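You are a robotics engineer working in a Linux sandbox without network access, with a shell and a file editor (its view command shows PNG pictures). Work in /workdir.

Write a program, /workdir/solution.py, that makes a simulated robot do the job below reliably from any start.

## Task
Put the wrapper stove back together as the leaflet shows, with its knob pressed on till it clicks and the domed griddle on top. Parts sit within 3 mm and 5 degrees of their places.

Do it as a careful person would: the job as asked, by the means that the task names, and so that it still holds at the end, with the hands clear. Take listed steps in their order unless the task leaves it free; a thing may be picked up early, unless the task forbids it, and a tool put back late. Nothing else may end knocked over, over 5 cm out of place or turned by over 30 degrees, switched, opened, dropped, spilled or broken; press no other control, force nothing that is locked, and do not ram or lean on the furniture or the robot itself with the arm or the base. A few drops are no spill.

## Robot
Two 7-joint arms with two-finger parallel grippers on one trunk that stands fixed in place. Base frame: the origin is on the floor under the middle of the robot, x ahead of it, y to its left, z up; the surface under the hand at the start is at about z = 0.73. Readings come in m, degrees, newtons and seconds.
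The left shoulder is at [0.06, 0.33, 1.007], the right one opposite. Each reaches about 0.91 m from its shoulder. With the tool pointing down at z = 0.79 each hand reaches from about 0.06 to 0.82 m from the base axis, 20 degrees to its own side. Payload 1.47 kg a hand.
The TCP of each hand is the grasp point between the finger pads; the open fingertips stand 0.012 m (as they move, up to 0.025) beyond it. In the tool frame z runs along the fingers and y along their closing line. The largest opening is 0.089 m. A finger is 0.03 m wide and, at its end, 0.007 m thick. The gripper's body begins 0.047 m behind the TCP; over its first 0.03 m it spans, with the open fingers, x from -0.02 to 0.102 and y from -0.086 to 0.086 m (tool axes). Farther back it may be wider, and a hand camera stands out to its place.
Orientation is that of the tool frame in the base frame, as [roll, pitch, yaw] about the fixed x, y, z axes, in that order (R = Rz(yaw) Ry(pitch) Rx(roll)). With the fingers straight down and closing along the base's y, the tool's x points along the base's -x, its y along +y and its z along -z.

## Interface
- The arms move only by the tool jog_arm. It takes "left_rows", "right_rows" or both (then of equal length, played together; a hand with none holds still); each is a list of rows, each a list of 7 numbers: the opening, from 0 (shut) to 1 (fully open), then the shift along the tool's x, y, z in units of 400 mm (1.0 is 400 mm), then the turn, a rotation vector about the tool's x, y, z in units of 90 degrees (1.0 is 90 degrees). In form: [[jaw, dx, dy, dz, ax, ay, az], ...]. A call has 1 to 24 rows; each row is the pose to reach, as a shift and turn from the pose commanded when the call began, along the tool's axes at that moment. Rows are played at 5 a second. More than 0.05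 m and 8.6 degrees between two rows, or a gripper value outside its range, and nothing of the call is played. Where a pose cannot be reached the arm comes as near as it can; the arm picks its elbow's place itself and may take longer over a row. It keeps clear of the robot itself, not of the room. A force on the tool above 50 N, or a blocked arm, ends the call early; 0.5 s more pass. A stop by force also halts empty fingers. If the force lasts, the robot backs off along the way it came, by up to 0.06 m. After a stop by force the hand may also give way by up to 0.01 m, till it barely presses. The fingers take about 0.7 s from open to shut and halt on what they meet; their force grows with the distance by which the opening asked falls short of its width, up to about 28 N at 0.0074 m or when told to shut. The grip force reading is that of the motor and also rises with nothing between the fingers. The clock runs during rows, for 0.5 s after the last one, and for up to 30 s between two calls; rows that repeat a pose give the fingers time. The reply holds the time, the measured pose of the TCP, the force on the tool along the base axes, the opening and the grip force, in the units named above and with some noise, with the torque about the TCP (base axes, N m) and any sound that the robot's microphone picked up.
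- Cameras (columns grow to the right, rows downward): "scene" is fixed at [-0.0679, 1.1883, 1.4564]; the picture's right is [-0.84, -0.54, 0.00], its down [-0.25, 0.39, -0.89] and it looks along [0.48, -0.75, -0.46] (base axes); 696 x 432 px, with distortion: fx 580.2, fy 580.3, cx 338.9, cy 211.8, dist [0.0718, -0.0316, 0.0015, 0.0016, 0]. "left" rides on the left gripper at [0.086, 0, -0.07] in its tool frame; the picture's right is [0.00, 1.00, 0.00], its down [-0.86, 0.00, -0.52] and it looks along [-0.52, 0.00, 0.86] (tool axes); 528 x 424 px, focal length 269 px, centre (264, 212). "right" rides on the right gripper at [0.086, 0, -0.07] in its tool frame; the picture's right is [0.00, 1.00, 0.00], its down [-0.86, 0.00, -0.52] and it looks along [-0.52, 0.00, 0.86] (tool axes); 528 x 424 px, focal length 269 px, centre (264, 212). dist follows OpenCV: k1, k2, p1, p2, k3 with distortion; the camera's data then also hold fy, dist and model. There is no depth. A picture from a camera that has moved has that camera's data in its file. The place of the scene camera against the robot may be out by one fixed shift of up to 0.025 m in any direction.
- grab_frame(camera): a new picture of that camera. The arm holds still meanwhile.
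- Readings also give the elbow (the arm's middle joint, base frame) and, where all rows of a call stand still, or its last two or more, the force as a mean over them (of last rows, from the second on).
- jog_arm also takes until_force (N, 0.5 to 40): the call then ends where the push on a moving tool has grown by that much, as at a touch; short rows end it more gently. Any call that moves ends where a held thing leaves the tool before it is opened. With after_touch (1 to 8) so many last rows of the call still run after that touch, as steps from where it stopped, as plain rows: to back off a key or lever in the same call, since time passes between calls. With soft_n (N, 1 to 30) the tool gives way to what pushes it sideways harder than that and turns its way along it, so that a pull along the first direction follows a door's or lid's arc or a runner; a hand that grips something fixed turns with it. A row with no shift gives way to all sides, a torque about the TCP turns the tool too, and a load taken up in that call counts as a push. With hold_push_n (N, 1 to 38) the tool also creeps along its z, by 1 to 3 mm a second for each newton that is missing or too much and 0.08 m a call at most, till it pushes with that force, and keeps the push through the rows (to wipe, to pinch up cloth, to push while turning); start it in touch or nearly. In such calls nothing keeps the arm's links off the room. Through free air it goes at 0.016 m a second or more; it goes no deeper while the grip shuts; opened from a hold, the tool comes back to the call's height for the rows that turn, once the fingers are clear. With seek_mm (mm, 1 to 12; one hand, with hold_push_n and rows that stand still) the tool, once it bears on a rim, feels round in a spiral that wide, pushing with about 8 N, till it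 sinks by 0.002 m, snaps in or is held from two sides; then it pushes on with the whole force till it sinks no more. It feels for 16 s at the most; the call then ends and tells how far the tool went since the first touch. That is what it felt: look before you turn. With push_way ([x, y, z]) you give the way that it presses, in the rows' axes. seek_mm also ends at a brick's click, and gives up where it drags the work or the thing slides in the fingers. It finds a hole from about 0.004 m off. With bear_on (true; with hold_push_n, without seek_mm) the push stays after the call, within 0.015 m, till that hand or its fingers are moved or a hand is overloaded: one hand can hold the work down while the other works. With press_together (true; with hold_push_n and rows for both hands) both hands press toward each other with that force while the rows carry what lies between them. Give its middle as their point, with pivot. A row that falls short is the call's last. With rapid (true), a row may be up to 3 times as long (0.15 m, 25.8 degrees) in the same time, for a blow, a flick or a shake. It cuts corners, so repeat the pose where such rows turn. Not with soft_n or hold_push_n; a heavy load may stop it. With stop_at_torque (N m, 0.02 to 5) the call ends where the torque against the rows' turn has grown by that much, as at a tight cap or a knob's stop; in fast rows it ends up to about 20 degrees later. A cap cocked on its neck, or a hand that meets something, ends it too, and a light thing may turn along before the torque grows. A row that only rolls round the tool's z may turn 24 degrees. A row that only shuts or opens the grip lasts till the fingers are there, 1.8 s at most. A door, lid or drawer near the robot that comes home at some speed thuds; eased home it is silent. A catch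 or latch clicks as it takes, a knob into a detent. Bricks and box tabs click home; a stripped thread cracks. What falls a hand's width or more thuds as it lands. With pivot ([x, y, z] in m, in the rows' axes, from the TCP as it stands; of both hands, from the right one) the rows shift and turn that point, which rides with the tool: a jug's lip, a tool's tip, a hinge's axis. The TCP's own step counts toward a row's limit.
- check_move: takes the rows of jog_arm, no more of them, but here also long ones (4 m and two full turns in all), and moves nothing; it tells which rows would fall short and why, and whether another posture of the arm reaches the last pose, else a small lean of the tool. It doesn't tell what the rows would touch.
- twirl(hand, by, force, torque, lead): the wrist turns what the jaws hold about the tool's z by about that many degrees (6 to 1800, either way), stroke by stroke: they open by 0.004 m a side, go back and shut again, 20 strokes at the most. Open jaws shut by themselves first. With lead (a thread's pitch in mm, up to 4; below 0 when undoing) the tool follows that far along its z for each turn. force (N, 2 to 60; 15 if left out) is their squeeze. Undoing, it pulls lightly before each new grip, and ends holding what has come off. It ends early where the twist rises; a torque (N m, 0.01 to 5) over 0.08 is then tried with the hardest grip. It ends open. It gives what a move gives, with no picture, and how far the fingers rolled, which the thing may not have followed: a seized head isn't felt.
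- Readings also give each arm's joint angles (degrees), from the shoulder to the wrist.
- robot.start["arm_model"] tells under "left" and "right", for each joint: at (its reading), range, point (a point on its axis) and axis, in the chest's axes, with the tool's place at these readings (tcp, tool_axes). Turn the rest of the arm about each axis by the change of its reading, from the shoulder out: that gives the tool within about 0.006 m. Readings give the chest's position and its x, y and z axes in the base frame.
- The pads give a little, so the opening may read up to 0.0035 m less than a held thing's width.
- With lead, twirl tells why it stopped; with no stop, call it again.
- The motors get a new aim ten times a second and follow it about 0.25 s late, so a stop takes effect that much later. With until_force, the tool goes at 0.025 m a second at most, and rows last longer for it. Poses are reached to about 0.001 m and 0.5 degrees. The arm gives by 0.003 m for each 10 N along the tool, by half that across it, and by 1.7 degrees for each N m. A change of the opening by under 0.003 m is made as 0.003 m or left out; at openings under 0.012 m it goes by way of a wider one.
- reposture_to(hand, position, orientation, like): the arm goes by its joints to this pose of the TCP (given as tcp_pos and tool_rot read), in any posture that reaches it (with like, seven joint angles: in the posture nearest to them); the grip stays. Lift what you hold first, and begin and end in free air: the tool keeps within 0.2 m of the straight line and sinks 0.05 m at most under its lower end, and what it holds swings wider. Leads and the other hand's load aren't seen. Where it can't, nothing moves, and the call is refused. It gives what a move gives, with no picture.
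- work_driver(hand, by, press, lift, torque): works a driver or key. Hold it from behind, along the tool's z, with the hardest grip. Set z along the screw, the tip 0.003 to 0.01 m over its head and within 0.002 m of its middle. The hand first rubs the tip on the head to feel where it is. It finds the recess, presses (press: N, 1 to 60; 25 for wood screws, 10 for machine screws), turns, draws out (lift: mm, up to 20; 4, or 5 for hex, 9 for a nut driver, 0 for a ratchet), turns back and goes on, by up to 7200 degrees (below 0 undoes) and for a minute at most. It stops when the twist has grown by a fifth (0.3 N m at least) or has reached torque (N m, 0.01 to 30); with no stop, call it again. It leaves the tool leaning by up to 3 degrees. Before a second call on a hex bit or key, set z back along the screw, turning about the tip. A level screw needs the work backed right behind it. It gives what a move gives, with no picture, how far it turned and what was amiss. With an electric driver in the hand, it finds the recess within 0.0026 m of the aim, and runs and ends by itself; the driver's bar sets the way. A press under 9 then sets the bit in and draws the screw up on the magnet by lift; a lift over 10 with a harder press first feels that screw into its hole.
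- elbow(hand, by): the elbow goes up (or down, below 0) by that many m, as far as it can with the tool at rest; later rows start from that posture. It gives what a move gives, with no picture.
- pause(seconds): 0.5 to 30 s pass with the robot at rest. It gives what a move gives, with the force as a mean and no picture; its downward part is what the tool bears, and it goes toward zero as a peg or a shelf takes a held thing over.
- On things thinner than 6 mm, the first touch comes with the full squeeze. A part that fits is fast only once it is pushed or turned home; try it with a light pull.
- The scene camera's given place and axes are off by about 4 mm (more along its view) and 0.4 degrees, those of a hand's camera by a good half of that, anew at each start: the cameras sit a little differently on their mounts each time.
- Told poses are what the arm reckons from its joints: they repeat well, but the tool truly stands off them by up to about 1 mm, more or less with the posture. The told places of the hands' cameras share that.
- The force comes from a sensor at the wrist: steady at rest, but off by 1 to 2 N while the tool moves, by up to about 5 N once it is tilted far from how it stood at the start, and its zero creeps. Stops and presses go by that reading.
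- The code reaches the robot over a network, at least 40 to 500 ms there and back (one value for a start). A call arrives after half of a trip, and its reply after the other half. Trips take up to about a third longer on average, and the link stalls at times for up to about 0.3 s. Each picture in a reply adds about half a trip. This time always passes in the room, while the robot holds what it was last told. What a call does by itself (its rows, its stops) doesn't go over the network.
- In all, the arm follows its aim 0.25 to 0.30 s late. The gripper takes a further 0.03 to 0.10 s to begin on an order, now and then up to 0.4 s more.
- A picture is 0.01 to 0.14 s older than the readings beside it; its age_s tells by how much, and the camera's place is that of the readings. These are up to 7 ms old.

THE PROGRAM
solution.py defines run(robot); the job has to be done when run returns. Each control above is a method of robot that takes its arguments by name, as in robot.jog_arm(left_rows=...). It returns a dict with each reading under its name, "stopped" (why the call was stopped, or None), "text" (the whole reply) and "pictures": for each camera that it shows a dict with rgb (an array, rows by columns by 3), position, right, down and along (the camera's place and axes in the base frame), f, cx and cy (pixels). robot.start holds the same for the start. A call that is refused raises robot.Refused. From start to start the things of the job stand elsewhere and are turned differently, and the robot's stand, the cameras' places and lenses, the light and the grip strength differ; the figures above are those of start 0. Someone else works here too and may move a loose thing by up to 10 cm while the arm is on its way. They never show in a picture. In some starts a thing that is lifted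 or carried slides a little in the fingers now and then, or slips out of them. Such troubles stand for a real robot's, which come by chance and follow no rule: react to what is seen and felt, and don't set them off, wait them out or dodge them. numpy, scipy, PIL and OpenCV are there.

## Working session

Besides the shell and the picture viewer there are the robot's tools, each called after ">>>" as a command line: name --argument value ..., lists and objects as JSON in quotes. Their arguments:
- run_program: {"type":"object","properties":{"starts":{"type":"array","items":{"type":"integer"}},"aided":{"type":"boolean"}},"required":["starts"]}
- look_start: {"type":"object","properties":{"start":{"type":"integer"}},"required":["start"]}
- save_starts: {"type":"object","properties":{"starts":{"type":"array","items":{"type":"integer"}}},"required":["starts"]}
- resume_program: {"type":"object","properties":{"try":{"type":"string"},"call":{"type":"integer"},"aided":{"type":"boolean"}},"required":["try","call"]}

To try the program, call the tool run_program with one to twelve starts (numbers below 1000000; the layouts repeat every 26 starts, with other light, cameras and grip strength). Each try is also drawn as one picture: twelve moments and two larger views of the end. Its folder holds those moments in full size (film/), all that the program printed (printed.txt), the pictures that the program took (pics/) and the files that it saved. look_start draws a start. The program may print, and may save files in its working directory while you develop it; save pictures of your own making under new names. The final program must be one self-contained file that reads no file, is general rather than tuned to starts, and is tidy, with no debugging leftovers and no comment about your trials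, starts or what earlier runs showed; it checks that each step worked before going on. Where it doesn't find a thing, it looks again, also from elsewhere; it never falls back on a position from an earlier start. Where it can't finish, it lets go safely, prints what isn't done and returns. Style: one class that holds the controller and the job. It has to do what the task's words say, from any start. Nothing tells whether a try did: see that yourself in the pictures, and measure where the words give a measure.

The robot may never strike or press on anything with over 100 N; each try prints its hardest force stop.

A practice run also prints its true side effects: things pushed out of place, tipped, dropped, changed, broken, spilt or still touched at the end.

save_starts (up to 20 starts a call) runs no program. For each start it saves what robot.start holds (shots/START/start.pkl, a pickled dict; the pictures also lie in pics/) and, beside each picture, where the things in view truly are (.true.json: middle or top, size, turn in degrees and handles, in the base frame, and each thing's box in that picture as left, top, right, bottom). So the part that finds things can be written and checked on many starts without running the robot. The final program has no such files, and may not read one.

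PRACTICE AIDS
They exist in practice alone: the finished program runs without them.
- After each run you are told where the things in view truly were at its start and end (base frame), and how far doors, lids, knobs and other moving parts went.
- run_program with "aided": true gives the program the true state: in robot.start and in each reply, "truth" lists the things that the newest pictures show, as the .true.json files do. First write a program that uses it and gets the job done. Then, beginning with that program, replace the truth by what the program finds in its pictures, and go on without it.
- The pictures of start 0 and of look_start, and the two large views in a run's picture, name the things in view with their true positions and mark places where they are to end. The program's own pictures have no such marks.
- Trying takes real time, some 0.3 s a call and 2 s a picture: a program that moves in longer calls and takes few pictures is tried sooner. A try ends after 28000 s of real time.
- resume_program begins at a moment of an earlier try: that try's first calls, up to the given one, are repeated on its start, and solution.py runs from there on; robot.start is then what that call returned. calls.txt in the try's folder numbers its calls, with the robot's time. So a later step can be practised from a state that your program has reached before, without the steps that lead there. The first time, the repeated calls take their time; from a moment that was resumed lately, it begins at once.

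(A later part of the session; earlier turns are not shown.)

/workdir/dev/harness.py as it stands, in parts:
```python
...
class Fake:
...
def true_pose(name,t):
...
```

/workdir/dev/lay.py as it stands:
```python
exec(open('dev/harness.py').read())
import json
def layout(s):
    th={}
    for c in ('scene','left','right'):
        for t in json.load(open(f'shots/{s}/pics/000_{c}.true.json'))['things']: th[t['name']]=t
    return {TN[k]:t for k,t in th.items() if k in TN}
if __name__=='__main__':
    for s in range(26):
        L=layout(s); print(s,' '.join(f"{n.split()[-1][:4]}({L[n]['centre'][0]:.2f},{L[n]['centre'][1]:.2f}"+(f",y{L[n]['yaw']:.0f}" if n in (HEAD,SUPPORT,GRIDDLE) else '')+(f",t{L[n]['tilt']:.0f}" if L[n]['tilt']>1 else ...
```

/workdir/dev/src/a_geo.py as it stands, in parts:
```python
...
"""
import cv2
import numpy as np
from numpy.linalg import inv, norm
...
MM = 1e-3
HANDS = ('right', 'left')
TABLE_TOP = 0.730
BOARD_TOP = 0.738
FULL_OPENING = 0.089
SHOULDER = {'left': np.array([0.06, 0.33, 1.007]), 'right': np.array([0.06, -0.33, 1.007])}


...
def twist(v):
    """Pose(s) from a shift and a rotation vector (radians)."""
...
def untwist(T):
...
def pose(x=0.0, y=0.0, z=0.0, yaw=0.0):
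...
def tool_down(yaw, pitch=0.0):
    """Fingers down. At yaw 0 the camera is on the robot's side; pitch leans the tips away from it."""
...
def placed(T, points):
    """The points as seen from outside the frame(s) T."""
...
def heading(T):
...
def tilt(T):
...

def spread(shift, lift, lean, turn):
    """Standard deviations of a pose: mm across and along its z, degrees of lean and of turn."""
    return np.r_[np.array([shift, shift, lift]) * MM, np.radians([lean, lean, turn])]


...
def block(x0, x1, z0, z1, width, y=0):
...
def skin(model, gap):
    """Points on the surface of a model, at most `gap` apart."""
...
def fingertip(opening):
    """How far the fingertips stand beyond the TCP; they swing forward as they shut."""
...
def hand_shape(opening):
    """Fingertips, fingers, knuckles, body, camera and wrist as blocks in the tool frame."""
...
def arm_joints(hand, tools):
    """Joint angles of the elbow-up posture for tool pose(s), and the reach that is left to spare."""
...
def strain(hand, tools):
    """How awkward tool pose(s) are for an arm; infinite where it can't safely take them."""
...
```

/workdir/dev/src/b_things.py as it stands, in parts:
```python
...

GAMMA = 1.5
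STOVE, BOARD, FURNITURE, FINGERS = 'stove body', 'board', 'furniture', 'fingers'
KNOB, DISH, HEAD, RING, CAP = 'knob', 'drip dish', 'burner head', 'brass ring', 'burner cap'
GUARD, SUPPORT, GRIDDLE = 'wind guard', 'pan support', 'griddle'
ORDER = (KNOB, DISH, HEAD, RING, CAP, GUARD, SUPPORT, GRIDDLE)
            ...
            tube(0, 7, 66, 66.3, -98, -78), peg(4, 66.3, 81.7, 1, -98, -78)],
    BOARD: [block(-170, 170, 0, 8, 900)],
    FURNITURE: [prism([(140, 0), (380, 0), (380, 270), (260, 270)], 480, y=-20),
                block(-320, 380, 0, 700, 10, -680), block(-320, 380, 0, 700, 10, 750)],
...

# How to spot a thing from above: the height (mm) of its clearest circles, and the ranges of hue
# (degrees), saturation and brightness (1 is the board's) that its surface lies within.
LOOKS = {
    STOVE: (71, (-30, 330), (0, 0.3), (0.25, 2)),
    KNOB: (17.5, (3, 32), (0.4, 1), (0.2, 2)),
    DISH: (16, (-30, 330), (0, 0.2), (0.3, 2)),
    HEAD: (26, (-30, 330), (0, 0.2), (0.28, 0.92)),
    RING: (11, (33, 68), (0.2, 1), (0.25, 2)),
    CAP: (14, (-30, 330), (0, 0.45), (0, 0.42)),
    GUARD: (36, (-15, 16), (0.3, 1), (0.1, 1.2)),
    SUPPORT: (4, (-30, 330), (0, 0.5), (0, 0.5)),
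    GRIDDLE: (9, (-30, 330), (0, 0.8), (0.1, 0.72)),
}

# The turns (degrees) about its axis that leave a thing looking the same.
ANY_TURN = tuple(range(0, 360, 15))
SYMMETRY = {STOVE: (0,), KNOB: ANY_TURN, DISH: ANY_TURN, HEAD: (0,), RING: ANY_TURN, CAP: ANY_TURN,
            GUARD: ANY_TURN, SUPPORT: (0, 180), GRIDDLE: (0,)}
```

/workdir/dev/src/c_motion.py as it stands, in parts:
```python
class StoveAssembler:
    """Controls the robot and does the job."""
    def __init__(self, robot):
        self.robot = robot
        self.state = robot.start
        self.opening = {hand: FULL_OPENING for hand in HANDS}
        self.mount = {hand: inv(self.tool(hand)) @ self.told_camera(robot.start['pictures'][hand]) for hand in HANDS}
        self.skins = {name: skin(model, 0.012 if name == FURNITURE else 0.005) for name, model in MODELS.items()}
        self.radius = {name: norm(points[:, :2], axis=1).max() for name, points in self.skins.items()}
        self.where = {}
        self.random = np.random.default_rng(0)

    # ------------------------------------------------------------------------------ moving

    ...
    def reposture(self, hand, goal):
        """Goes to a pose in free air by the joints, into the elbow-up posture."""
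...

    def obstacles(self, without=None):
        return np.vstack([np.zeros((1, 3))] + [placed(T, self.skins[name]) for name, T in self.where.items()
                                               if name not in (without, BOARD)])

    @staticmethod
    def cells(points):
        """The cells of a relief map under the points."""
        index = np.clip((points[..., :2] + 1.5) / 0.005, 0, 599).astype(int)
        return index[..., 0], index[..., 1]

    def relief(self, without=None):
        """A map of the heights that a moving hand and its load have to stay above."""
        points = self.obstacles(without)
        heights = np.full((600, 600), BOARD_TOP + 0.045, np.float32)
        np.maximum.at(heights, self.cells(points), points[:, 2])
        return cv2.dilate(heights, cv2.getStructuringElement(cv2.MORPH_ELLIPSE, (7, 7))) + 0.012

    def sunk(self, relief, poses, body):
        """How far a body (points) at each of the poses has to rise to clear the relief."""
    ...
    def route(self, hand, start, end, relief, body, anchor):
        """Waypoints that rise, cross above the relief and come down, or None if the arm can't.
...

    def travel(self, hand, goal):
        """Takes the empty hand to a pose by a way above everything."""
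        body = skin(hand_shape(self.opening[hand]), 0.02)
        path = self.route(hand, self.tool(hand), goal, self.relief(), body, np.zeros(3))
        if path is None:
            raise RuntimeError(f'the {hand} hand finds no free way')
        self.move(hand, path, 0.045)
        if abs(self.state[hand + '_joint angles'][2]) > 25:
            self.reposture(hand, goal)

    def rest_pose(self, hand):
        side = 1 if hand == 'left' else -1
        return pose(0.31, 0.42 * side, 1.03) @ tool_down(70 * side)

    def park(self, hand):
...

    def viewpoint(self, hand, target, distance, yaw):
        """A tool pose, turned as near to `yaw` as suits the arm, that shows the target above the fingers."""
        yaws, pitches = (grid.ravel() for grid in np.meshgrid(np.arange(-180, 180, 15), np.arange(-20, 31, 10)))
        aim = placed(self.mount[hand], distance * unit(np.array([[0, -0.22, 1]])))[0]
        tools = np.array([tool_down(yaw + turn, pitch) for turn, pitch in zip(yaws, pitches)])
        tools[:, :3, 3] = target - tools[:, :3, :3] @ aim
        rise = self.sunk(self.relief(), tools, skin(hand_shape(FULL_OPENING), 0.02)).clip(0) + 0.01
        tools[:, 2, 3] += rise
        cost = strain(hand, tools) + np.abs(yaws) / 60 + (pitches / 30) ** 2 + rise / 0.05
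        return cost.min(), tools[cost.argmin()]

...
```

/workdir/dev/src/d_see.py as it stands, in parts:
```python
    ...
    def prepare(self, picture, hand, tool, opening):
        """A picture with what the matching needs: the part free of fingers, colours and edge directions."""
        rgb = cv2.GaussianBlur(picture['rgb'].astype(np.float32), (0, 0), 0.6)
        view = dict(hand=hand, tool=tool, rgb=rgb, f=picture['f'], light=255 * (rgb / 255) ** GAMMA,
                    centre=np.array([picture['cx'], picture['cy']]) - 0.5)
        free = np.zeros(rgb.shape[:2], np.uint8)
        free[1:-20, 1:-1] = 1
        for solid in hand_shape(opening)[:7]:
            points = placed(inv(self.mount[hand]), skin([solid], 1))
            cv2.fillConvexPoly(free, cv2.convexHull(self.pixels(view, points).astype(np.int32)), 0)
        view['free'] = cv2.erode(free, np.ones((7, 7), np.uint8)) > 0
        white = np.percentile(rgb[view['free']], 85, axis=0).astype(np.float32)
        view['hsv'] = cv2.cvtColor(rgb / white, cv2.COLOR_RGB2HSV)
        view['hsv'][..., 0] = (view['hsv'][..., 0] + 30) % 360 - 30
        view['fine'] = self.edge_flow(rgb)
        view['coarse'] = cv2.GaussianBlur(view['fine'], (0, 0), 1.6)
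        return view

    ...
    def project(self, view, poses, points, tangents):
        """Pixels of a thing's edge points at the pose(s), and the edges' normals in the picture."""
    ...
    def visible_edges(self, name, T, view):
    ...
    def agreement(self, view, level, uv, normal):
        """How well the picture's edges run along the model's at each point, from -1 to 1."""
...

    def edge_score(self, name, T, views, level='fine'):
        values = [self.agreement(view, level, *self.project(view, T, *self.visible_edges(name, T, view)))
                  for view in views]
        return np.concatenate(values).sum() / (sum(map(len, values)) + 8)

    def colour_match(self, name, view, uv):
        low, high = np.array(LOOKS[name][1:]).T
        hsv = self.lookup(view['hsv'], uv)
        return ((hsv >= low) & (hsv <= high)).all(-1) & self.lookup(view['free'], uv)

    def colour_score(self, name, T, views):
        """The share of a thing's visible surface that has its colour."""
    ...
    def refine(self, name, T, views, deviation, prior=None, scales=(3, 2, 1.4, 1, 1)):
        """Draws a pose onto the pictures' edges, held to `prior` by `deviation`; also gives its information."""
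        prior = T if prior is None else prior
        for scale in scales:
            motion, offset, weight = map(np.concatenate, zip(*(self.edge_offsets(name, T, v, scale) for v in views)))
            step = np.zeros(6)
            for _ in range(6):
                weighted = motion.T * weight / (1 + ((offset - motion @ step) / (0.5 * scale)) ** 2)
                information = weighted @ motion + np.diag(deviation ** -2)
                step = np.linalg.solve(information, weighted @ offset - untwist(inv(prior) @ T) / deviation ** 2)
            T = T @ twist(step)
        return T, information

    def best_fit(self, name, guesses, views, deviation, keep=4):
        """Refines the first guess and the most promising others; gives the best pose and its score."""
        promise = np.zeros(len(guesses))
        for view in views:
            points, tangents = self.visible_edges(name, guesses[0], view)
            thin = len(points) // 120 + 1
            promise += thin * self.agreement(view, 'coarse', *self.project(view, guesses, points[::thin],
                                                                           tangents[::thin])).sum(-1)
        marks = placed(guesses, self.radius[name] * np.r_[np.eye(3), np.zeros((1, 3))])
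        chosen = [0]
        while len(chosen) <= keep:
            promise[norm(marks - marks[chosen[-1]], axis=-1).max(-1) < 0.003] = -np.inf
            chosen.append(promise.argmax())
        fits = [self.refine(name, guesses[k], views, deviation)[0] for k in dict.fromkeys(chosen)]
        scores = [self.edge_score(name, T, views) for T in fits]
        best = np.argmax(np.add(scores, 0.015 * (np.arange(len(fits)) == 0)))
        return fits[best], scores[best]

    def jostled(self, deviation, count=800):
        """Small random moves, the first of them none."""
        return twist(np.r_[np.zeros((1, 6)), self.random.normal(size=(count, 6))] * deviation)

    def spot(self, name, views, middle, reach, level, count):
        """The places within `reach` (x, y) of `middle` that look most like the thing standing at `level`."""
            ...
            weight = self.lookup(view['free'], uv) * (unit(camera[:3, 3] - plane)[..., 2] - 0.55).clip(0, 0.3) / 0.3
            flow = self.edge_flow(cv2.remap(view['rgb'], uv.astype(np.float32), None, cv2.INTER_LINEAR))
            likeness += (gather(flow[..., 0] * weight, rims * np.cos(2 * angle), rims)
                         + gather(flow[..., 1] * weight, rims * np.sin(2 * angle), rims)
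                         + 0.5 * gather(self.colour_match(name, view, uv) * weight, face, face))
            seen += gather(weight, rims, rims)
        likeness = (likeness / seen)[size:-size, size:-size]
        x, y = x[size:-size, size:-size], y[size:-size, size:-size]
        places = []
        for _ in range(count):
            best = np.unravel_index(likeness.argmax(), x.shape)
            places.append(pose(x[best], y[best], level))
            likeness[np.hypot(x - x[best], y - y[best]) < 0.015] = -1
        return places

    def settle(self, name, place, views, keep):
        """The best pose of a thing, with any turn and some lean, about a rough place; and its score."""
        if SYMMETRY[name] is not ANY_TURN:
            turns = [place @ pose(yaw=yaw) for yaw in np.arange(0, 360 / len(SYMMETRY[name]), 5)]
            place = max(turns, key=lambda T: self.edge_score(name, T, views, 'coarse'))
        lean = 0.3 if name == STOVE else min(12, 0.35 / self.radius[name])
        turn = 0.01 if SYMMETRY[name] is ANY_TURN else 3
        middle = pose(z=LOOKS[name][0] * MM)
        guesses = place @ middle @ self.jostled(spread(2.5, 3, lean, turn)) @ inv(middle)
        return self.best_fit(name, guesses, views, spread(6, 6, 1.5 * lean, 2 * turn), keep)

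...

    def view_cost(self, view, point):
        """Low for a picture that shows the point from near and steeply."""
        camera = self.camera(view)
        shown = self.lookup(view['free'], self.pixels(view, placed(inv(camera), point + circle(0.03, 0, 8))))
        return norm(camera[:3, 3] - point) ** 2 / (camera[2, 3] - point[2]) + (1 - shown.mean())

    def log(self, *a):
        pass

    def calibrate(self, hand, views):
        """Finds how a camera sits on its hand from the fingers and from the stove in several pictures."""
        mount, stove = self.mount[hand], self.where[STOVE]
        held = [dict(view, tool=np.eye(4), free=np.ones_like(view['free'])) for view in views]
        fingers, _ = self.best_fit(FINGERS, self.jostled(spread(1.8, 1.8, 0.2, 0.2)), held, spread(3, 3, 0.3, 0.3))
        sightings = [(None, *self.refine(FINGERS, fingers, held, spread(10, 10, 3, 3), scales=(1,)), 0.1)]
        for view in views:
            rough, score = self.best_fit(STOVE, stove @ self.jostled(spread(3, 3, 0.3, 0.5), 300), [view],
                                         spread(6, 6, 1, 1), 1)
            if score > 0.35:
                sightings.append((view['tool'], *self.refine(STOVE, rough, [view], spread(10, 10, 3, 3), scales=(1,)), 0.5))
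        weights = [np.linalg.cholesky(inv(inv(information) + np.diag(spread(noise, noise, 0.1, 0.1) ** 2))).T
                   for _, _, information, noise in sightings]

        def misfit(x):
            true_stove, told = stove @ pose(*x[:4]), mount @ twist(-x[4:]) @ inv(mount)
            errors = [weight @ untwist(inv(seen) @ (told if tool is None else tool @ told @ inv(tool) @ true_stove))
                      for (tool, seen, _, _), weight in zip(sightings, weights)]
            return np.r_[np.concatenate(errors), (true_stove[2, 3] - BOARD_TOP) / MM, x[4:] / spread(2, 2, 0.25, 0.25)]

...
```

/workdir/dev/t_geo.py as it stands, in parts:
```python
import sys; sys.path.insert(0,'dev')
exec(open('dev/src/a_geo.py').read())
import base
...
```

View /workdir/pics/m.png

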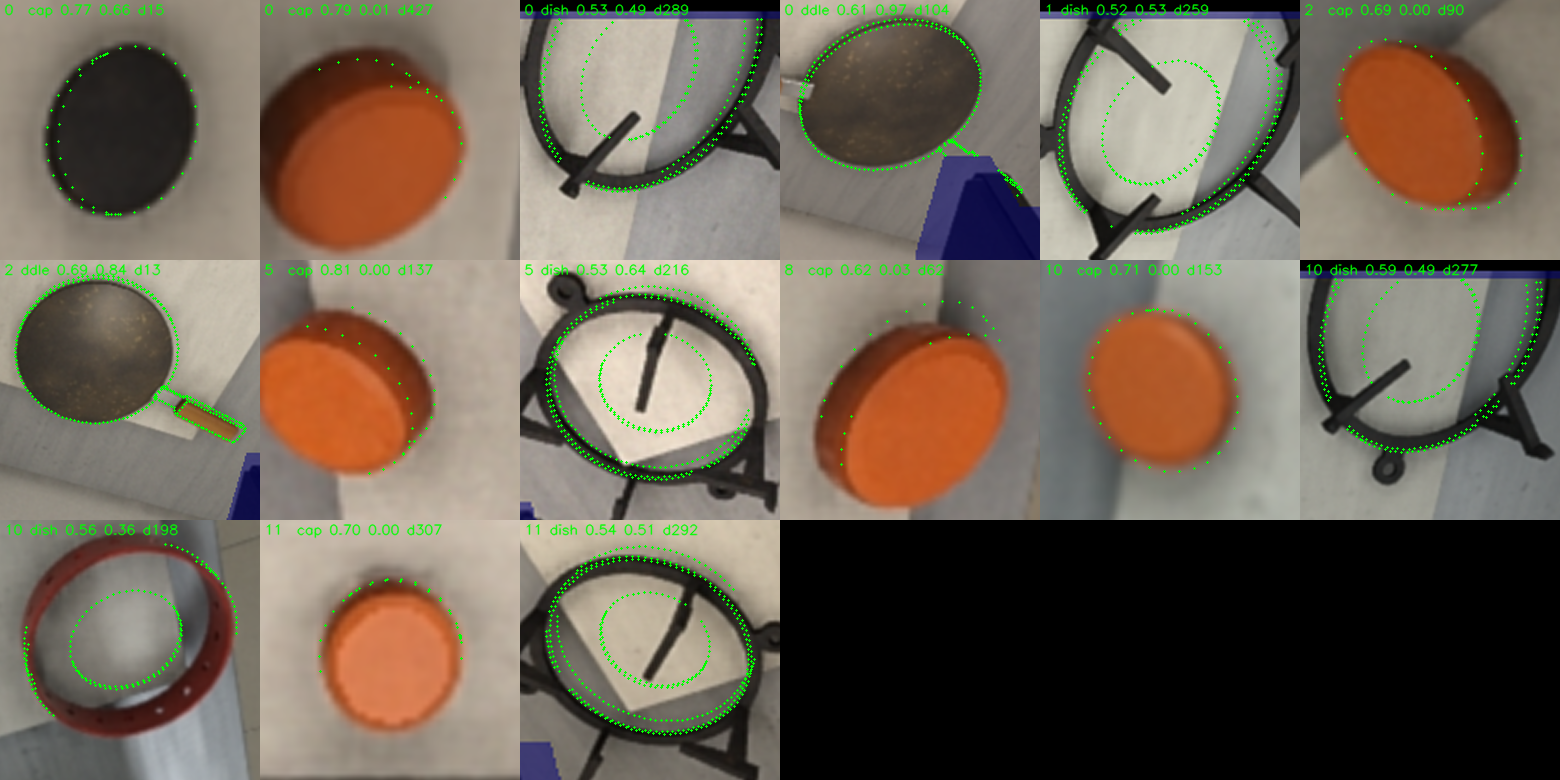

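```bash
cd /workdir && cp -r dev/src dev/src_old1 && python3 - <<'E'
import re
def sub(f,a,b):
    s=open(f).read(); assert s.count(a)==1,(f,a,s.count(a)); open(f,'w').write(s.replace(a,b))
A='dev/src/a_geo.py';B='dev/src/b_things.py';C='dev/src/c_motion.py';D='dev/src/d_see.py'
sub(A,'''def spread(shift, lift, lean, turn):
    """Standard deviations of a pose: mm across and along its z, degrees of lean and of turn."""
    return np.r_[np.array([shift, shift, lift]) * MM, np.radians([lean, lean, turn])]
''','''def spread(shift, lift, lean, turn, frame=np.eye(4)):
    """The doubt in a pose as six moves (columns): mm across and along a frame's z, degrees of lean and turn."""
    sizes = np.r_[np.r_[np.ones(2) * shift, lift] * MM, np.radians(np.r_[np.ones(2) * lean, turn])]
    return np.array([untwist(frame @ move @ inv(frame)) for move in twist(np.diag(sizes))]).T
''')
sub(A,"FULL_OPENING = 0.089\n","FULL_OPENING = 0.089\nHOVER = 0.045\n")
sub(A,"import cv2\n","from itertools import product\n\nimport cv2\n")
sub(B,"GAMMA = 1.5\n","")
sub(B,'''# How to spot a thing from above: the height (mm) of its clearest circles, and the ranges of hue
# (degrees), saturation and brightness (1 is the board's) that its surface lies within.
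LOOKS = {
    STOVE: (71, (-30, 330), (0, 0.3), (0.25, 2)),
    KNOB: (17.5, (3, 32), (0.4, 1), (0.2, 2)),
    DISH: (16, (-30, 330), (0, 0.2), (0.3, 2)),
    HEAD: (26, (-30, 330), (0, 0.2), (0.28, 0.92)),
    RING: (11, (33, 68), (0.2, 1), (0.25, 2)),
    CAP: (14, (-30, 330), (0, 0.45), (0, 0.42)),
    GUARD: (36, (-15, 16), (0.3, 1), (0.1, 1.2)),
    SUPPORT: (4, (-30, 330), (0, 0.5), (0, 0.5)),
    GRIDDLE: (9, (-30, 330), (0, 0.8), (0.1, 0.72)),
}
''','''# How to know a thing: the height (mm) of its clearest circles, the least share of its edges that
# has to show, and the ranges of hue (degrees), saturation and brightness (1 is the board's).
LOOKS = {
    STOVE: (71, 0.4, (-30, 330), (0, 0.3), (0.25, 2)),
    KNOB: (17.5, 0.45, (3, 32), (0.4, 1), (0.2, 2)),
    DISH: (16, 0.5, (-30, 330), (0, 0.2), (0.3, 2)),
    HEAD: (26, 0.4, (-30, 330), (0, 0.2), (0.28, 0.92)),
    RING: (11, 0.45, (33, 68), (0.2, 1), (0.25, 2)),
    CAP: (14, 0.45, (-30, 330), (0, 0.45), (0, 0.42)),
    GUARD: (36, 0.5, (-15, 16), (0.3, 1), (0.1, 1.2)),
    SUPPORT: (4, 0.45, (-30, 330), (0, 0.5), (0, 0.5)),
    GRIDDLE: (9, 0.5, (-30, 330), (0, 0.8), (0.1, 0.72)),
}
''')
open(B,'a').write('''
# Where each part belongs on the stove: x, y, z (mm) and its turn.
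SEATS = {KNOB: (-98, -78, 68, 0), DISH: (0, 0, 66, 0), HEAD: (0, 0, 72.4, 0), RING: (0, 0, 96.4, 0),
         CAP: (0, 0, 107.4, 0), GUARD: (0, 0, 69, 0), SUPPORT: (0, 0, 66, 90), GRIDDLE: (0, 0, 132, 90)}

# How each part is taken, the fingers closing along a radius (mm): the width between them, their
# opening before, their middle's distance from the axis, the height of their tips, how much of a
# tip's half width has something under it, and the directions that the radius may have. The heavy
# parts are held along an arm or the handle, as they would swivel between the pads if held across.
GRIPS = {
    KNOB: (38, 58, 0, 4, 15, ANY_TURN),
    DISH: (4, 22, 67, 5.5, 15, ANY_TURN),
    HEAD: (48, 68, 0, 6, 15, (60, 70, 80, 90, 100, 110, 120)),
    RING: (52, 72, 0, 2.5, 15, ANY_TURN),
    CAP: (38, 58, 0, 3.5, 15, ANY_TURN),
    GUARD: (4, 22, 62.5, 19, 15, ANY_TURN),
    SUPPORT: (54, 70, 67.8, 53, 0, (45, 135, 225, 315)),
    GRIDDLE: (82, 89, 149, 18, 8, (0,)),
}
''')
sub(C,"BOARD_TOP + 0.045, np.float32","BOARD_TOP + 0.075, np.float32")
sub(C,"        self.where = {}\n","        self.where = {}\n        self.views = {name: [] for name in ORDER}\n        self.held = None\n")
sub(C,'''    def obstacles(self, without=None):
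        return np.vstack([np.zeros((1, 3))] + [placed(T, self.skins[name]) for name, T in self.where.items()
                                               if name not in (without, BOARD)])
''','''    def obstacles(self, without=None):
        return np.vstack([np.zeros((1, 3))] + [placed(T, self.skins[name]) for name, T in self.where.items()
                                               if name != without])

    def floor(self, points):
        """The height of the board, or of the table beside it, under the points."""
        on_board = np.abs(placed(inv(self.where[STOVE]), points)[:, :2] - BOARD_MIDDLE) < BOARD_HALF
        return np.where(on_board.all(1), BOARD_TOP, TABLE_TOP)
''')
sub(B,"STOVE, BOARD, FURNITURE, FINGERS = 'stove body', 'board', 'furniture', 'fingers'","STOVE, FURNITURE, FINGERS = 'stove body', 'furniture', 'fingers'")
sub(B,"    BOARD: [block(-170, 170, 0, 8, 900)],\n","")
sub(B,"\n# How to know a thing","BOARD_MIDDLE, BOARD_HALF = np.array([-0.043, 0]), np.array([0.172, 0.452])\n\n# How to know a thing")
s=open(C).read()
i=s.index('    def travel(self'); j=s.index('    def rest_pose(')
s=s[:i]+'''    def way(self, hand, start, end, name=None, grip=None):
        """The route for the empty hand, or for the hand with a part in the given grip."""
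        body, anchor = skin(hand_shape(FULL_OPENING if name is None else GRIPS[name][0] * MM), 0.015), np.zeros(3)
        if name is not None:
            body, anchor = np.r_[body, placed(inv(grip), self.skins[name][::3])], inv(grip)[:3, 3]
        return self.route(hand, start, end, self.relief(name), body, anchor)

    def travel(self, hand, goal, name=None, grip=None):
        """Takes the hand, and the part that it holds, to a pose by a way above everything."""
        path = self.way(hand, self.tool(hand), goal, name, grip)
        if path is None:
            raise RuntimeError(f'the {hand} hand finds no free way')
        self.move(hand, path, 0.045 if name is None else 0.025)
        if name is None and abs(self.state[hand + '_joint angles'][2]) > 25:
            self.reposture(hand, goal)

'''+s[j:]
sub_=lambda s,a,b:(s.replace(a,b) if s.count(a)==1 else 1/0)
s=sub_(s,'''    def viewpoint(self''','''    def call_on(self, hand):
        """Leaves the room over the table to one hand."""
        self.park(HANDS[1 - HANDS.index(hand)])

    def viewpoint(self''')
s=sub_(s,"        return cost.min(), tools[cost.argmin()]","        if np.isinf(cost.min()):\n            raise RuntimeError(f'the {hand} camera cannot be brought over {target.round(2)}')\n        return tools[cost.argmin()]")
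open(C,'w').write(s)
s=open(D).read()
s=s.replace("** GAMMA","** 1.5").replace("LOOKS[name][1:]","LOOKS[name][2:]")
s=sub_(s,'''        prior = T if prior is None else prior
''','''        prior, stiffness = T if prior is None else prior, inv(deviation @ deviation.T)
''')
s=sub_(s,"weighted @ motion + np.diag(deviation ** -2)","weighted @ motion + stiffness")
s=sub_(s,"untwist(inv(prior) @ T) / deviation ** 2)","stiffness @ untwist(inv(prior) @ T))")
i=s.index('    def best_fit('); j=s.index('        marks = placed(')
s=s[:i]+'''    def promise(self, name, guesses, views):
        """A rough edge score for each of many poses that lie near the first."""
        total, count = np.zeros(len(guesses)), 8
        for view in views:
            points, tangents = self.visible_edges(name, guesses[0], view)
            thin = len(points) // 120 + 1
            uv, normal = self.project(view, guesses, points[::thin], tangents[::thin])
            total += thin * self.agreement(view, 'coarse', uv, normal).sum(-1)
            count += len(points)
        return total / count

    def best_fit(self, name, guesses, views, deviation, keep=4):
        """Refines the first guess and the most promising others; gives the best pose and its score."""
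        promise = self.promise(name, guesses, views)
'''+s[j:]
s=sub_(s,"self.random.normal(size=(count, 6))] * deviation)","self.random.normal(size=(count, 6))] @ deviation.T)")
s=sub_(s,'''    def edge_score(self, name, T, views, level='fine'):
        values = [self.agreement(view, level,''','''    def edge_score(self, name, T, views):
        values = [self.agreement(view, 'fine',''')
s=sub_(s,'''        places = []
''','''        for other, T in self.where.items():
            if other != name and other in ORDER and abs(T[2, 3] - level) < 0.015 and level < BOARD_TOP + 0.015:
                likeness[np.hypot(x - T[0, 3], y - T[1, 3]) < 0.025] = -1
        places = []
''')
i=s.index('    def settle('); j=s.index('    def view_cost(')
s=s[:i]+'''    def best_turn(self, name, place, views):
        """The turn about its axis at which a thing at a rough place best fits the pictures."""
        fans = np.array([[place @ pose(yaw=yaw + turn) for turn in (0, -15, -10, -5, 5, 10, 15, 20)]
                         for yaw in range(0, 360 // len(SYMMETRY[name]), 40)])
        promise = np.array([self.promise(name, fan, views) for fan in fans])
        return fans[np.unravel_index(promise.argmax(), promise.shape)]

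    def settle(self, name, guess, views, keep):
        """The best pose of a thing near a guess, flat unless a lean fits clearly better; and its score."""
        lean = 0.3 if name == STOVE else min(12, 0.35 / self.radius[name])
        turn = 0.01 if SYMMETRY[name] is ANY_TURN else 3
        guesses = guess @ self.jostled(spread(2.5, 3, lean, turn, pose(z=LOOKS[name][0] * MM)))
        T, score = self.best_fit(name, guesses, views, spread(6, 6, 1.5 * lean, 2 * turn), keep)
        for level in (BOARD_TOP, TABLE_TOP, BOARD_TOP + SEATS.get(name, (0, 0, 0))[2] * MM):
            if abs(T[2, 3] - level) < 0.006:
                flat = pose(*T[:2, 3], level, heading(T)) @ self.jostled(spread(2, 0, 0, turn / 3), 100)
                flat, flat_score = self.best_fit(name, flat, views, spread(6, 0.3, 0.1, 2 * turn), 1)
                if flat_score > score - 0.04:
                    return flat, flat_score
        return T, score

    def convincing(self, name, T, views):
        return self.edge_score(name, T, views) > LOOKS[name][1] and self.colour_score(name, T, views) > 0.25

    def search(self, name, views, middle, reach, level=BOARD_TOP):
        """The pose of a thing that the pictures show in this area, or None."""
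        best = (0.0, None)
        for place in self.spot(name, views, middle, reach, level, 3):
            near = sorted(views, key=lambda view: self.view_cost(view, place[:3, 3]))[:3]
            if SYMMETRY[name] is not ANY_TURN:
                place = self.best_turn(name, place, near)
            T, score = self.settle(name, place, near, 1)
            score += 0.3 * self.colour_score(name, T, near)
            if score > best[0] and self.convincing(name, T, near):
                best = (score, T)
        return best[1]

'''+s[j:]
s=sub_(s,'''    def log(self, *a):
        pass

''','')
s=sub_(s,"np.diag(spread(noise, noise, 0.1, 0.1) ** 2)","spread(noise, noise, 0.1, 0.1) ** 2")
s=sub_(s,"true_stove, told = stove @ pose(*x[:4]), mount @ twist(-x[4:]) @ inv(mount)","true_stove, told = stove @ pose(x[0], x[1], 0, x[2]), mount @ twist(-x[3:]) @ inv(mount)")
i=s.index("            return np.r_[np.concatenate(errors)")
s=s[:i]+'''            return np.r_[np.concatenate(errors), x[3:] / np.diag(spread(2, 2, 0.25, 0.25))]

        x = least_squares(misfit, np.zeros(9), loss='soft_l1', x_scale=MM).x
        self.mount[hand] = mount @ twist(x[3:])
        self.where[STOVE] = self.where[FURNITURE] = stove @ pose(x[0], x[1], 0, x[2])
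'''
open(D,'w').write(s)
E
cat > dev/src/e_plan.py <<'E'

    # ------------------------------------------------------------------------------ planning

    def seats(self, name, turns=None):
        """The poses that count as a part's place on the stove, or the place with other turns."""
        x, y, z, yaw = SEATS[name]
        return np.array([self.where[STOVE] @ pose(x * MM, y * MM, z * MM, yaw + turn)
                         for turn in turns or SYMMETRY[name]])

    def stops(self, name):
        """Poses where a part can be put down to take it anew: free spots of the board, or the pan support."""
        if name == GRIDDLE:
            return self.seats(name, ANY_TURN)
        others = self.obstacles(name)[:, :2]
        spots = [self.where[STOVE] @ pose(x, side * y) for x, y, side in product((-0.16, -0.09), (0.2, 0.26, 0.32), (-1, 1))]
        return np.array([spot @ pose(yaw=yaw) for spot in spots for yaw in range(0, 360, 30)
                         if norm(others - spot[:2, 3], axis=1).min() > self.radius[name] + 0.03
                         and self.floor(placed(spot, self.skins[name])).min() == BOARD_TOP]).reshape(-1, 4, 4)

    @staticmethod
    def grips(name):
        """The tool poses, in a part's frame, that hold it, and what speaks against each."""
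        width, _, radius, height, overhang, bearings = GRIPS[name]
        grips, costs = [], []
        for bearing, side, pitch in product(bearings, (-90, 90), (0, -8, 8, -15, 15, -22, 22)):
            shift = 0 if radius else 6 * np.sign(pitch)
            lift = (overhang - abs(shift)) * abs(np.sin(np.radians(pitch)))
            grips.append(pose(yaw=bearing) @ pose(radius * MM, 0, (height + lift) * MM) @ tool_down(side, pitch)
                         @ pose(-shift * MM, 0, -fingertip(width * MM)))
            eye_hidden = name == HEAD and side == 90
            costs.append((pitch / 15) ** 2 + 2 * eye_hidden)
        return np.array(grips), np.array(costs)

    @staticmethod
    def efforts(poses, grips):
        """How awkward it is to come down on poses with grips, by hand, pose and grip; and the wrist's roll there."""
        tools = poses[:, None] @ grips
        slant = 5 * np.abs(tools[..., 2, 1])
        return (np.array([strain(hand, tools) + strain(hand, pose(z=HOVER) @ tools) + slant for hand in HANDS]),
                np.array([arm_joints(hand, tools)[0][..., 6] for hand in HANDS]))

    def crowding(self, tool, opening, points):
        """How close a hand that comes down to a pose gets to the points; infinite if it may touch them or the floor."""
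        tips = placed(tool, skin(hand_shape(opening)[:2], 1))
        if (tips[:, 2] - self.floor(tips)).min() < 0:
            return np.inf
        points = points[norm(points[:, :2] - tool[:2, 3], axis=1) < 0.22]
        local = placed(inv(tool), np.vstack([points - [0, 0, rise] for rise in (0, 0.015, 0.03)]))
        gap = 0.015
        for k, solid in enumerate(hand_shape(opening)):
            corners = skin([solid], 1)
            outside = np.maximum(corners.min(0) - local, local - corners.max(0)).clip(0)
            gap = min(gap, norm(outside, axis=1).min(initial=1) - (0.005 if k > 3 else 0))
        return 0.006 / gap if gap > 0.002 else np.inf

    def above(self, name, goal):
        """The pose over a goal from which a part is lowered into it."""
        rise = self.sunk(self.relief(name), goal, self.skins[name])
        return pose(z=np.clip(rise, 0.02, 0.06)) @ goal

    def best_move(self, name, start, goals, onward, whim):
        """The cheapest way to carry a part to one of the goals: cost, hand, grip and goal; or None."""
        grips, costs = self.grips(name)
        (taking, first_roll), (leaving, last_roll) = self.efforts(start[None], grips), self.efforts(goals, grips)
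        costs = (costs + whim * self.random.random(len(grips)) + taking + leaving + np.reshape(onward, (-1, 1))
                 + np.abs(last_roll - first_roll) / 200)
        points, known, options = self.obstacles(name), {}, []
        for h, k, g in zip(*np.unravel_index(costs.argsort(axis=None)[:np.isfinite(costs).sum()], costs.shape)):
            cost = costs[h, k, g]
            for tool in (start @ grips[g], goals[k] @ grips[g]):
                key = (tool.round(3) + 0).tobytes()
                if key not in known and np.isfinite(cost):
                    known[key] = self.crowding(tool, GRIPS[name][1] * MM, points)
                cost += known.get(key, 0)
            if np.isfinite(cost):
                options.append((cost, HANDS[h], grips[g], goals[k]))
            if len(options) >= 150:
                break
        for cost, hand, grip, goal in sorted(options, key=lambda option: option[0])[:25]:
            if self.way(hand, pose(z=HOVER) @ start @ grip, self.above(name, goal) @ grip, name, grip):
                return cost, hand, grip, goal
        return None

    def plan(self, name, start, whim=0):
        """The next move for a part: to its seat or, where no one grip serves for both ends, to a stop."""
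        move = self.best_move(name, start, self.seats(name), 0, whim)
        stops = self.stops(name) if move is None else []
        if len(stops):
            grips, costs = self.grips(name)
            seating = self.efforts(self.seats(name), grips)[0].min(1, keepdims=True)
            onward = (self.efforts(stops, grips)[0] + seating + costs).min((0, 2))
            move = self.best_move(name, start, stops, onward, whim)
        return move

    def plan_swing(self):
        """How to turn the griddle where it lies so that its handle can be taken: hand, grip and turn; or None."""
        start, points, options = self.where[GRIDDLE], self.obstacles(GRIDDLE), []
        pitches = np.array([0, -15, 15, -30, 30])
        grips = np.array([pose(0.128, 0, (9 + 15 * abs(np.sin(np.radians(pitch)))) * MM) @ tool_down(side, pitch)
                          @ pose(z=-fingertip(0.022)) for side in (0, 180) for pitch in pitches])
        for turn in (*range(-180, 0, 30), *range(30, 181, 30)):
            arc = self.swung(start, turn)
            costs = self.efforts(arc, grips)[0].max(1) + np.tile(pitches / 25, 2) ** 2 + abs(turn) / 60
            handle = placed(arc, np.array([[0.19, 0, 0.02]]))
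            if np.isinf(costs.min()) or norm(points - handle, axis=-1).min() < 0.025:
                continue
            onward = self.plan(GRIDDLE, pose(*start[:2, 3], BOARD_TOP, heading(arc[-1])))
            for h, g in np.argwhere(np.isfinite(costs)) if onward else ():
                crowding = max(self.crowding(pose(z=0.004) @ T @ grips[g], 0.045, points) for T in arc[::2])
                options.append((costs[h, g] + crowding + onward[0], HANDS[h], grips[g], turn))
        best = min(options, key=lambda option: option[0], default=(np.inf,))
        return best[1:] if np.isfinite(best[0]) else None

    @staticmethod
    def swung(start, turn):
        """The poses of a part that turns about the vertical through its middle."""
        middle = pose(*start[:3, 3])
        return np.array([middle @ pose(yaw=yaw) @ inv(middle) @ start
                         for yaw in np.linspace(0, turn, abs(turn) // 15 * 2 + 1)])
E
cat > dev/t7.py <<'E'
exec(open('dev/lay.py').read().replace("__name__=='__main__'","0"))
import sys
rng=np.random.default_rng(1); moved=float(sys.argv[1]); which=[ORDER[int(c)] for c in sys.argv[2]]
def desc(a,T,m):
    c,h,g,goal=m; p=T@g; q=goal@g
    return f"{h[0]} c{c:.1f} yaw{heading(p):.0f}>{heading(q):.0f} pitch{180-tilt(q):.0f} goal{goal[:3,3].round(2)}"
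for s in (range(26) if len(sys.argv)<4 else map(int,sys.argv[3].split(','))):
    L=layout(s); a=StoveAssembler(Fake(s))
    c=L[STOVE]['centre'] if STOVE in L else [.678,-.113,0]
    a.where[STOVE]=a.where[FURNITURE]=pose(c[0]+.01,c[1],BOARD_TOP)
    for n in ORDER:
        T=true_pose(n,L[n]); T[2,3]=BOARD_TOP; a.where[n]=T
    out=[]
    for n in ORDER:
        if n in which:
            if moved:
                O=a.obstacles(n)
                for _ in range(200):
                    ang=rng.uniform(0,7); T=pose(*rng.uniform(.03,moved)*np.array([np.cos(ang),np.sin(ang)]))@a.where[n]
                    P=placed(T,a.skins[n][::7])
                    from scipy.spatial import cKDTree
                    if a.floor(T[None,:3,3])[0]==BOARD_TOP and cKDTree(O[:,:2]).query(P[:,:2])[0].min()>.008: a.where[n]=T; break
            t0=time.time(); txt=[]
            for k in range(4):
                T=a.where[n]; m=a.plan(n,T)
                if m is None and n==GRIDDLE:
                    w=a.plan_swing()
                    if w: a.where[n]=a.swung(T,w[2])[-1]; txt.append(f'SWING {w[0][0]} {w[2]} pitch{180-tilt(w[1]):.0f}'); continue
                if m is None: txt.append(f'NONE!!!! {T[:2,3]} {heading(T):.0f} S{a.where[STOVE][:2,3]}'); break
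                txt.append(desc(a,T,m)); a.where[n]=m[3]
                if min(norm(m[3]-Z) for Z in a.seats(n))<1e-6: break
            if len(txt)>1 or 'NONE' in txt[0] or m[0]>5.5 or n==GRIDDLE or len(sys.argv)>3: print(s,n,f'{time.time()-t0:.1f}s',' | '.join(txt),flush=True)
        a.where[n]=a.seats(n)[0]
E
sed -i '/^GAMMA/d' dev/harness.py; time python3 dev/t7.py 0 01234567 0,11
```

```text
0 knob 2.2s r c1.6 yaw1>-15 pitch0 goal[ 0.54 -0.04  0.81]
0 drip dish 1.7s l c2.0 yaw-120>-135 pitch0 goal[0.64 0.04 0.8 ]
0 burner head 1.9s r c3.2 yaw171>-30 pitch8 goal[0.64 0.04 0.81]
0 brass ring 1.6s l c1.7 yaw6>30 pitch0 goal[0.64 0.04 0.83]
0 burner cap 0.8s r c2.4 yaw-144>-120 pitch8 goal[0.64 0.04 0.85]
0 wind guard 1.7s l c2.4 yaw-37>-90 pitch8 goal[0.64 0.04 0.81]
0 pan support 1.4s l c2.5 yaw141>45 pitch0 goal[0.64 0.04 0.8 ]
0 griddle 5.1s r c2.1 yaw-83>-75 pitch0 goal[0.64 0.04 0.87] | l c2.1 yaw-75>180 pitch0 goal[0.64 0.04 0.87]
11 knob 2.2s r c1.8 yaw-1>-15 pitch0 goal[ 0.59 -0.09  0.81]
11 drip dish 1.7s l c2.3 yaw-120>-135 pitch0 goal[ 0.69 -0.01  0.8 ]
11 burner head 0.6s r c5.9 yaw58>-30 pitch22 goal[ 0.69 -0.01  0.81]
11 brass ring 1.7s r c2.3 yaw178>-165 pitch8 goal[ 0.69 -0.01  0.83]
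11 burner cap 1.1s r c2.7 yaw-179>-150 pitch8 goal[ 0.69 -0.01  0.85]
11 wind guard 1.5s l c2.7 yaw131>90 pitch8 goal[ 0.69 -0.01  0.81]
11 pan support 0.7s l c3.0 yaw-52>-135 pitch0 goal[ 0.69 -0.01  0.8 ]
11 griddle 9.1s SWING r -90 pitch15 | r c3.6 yaw179>90 pitch0 goal[ 0.69 -0.01  0.87] | l c2.6 yaw-90>180 pitch8 goal[ 0.69 -0.01  0.87]
real	0m35.930s
user	0m34.816s
sys	0m1.244s
```

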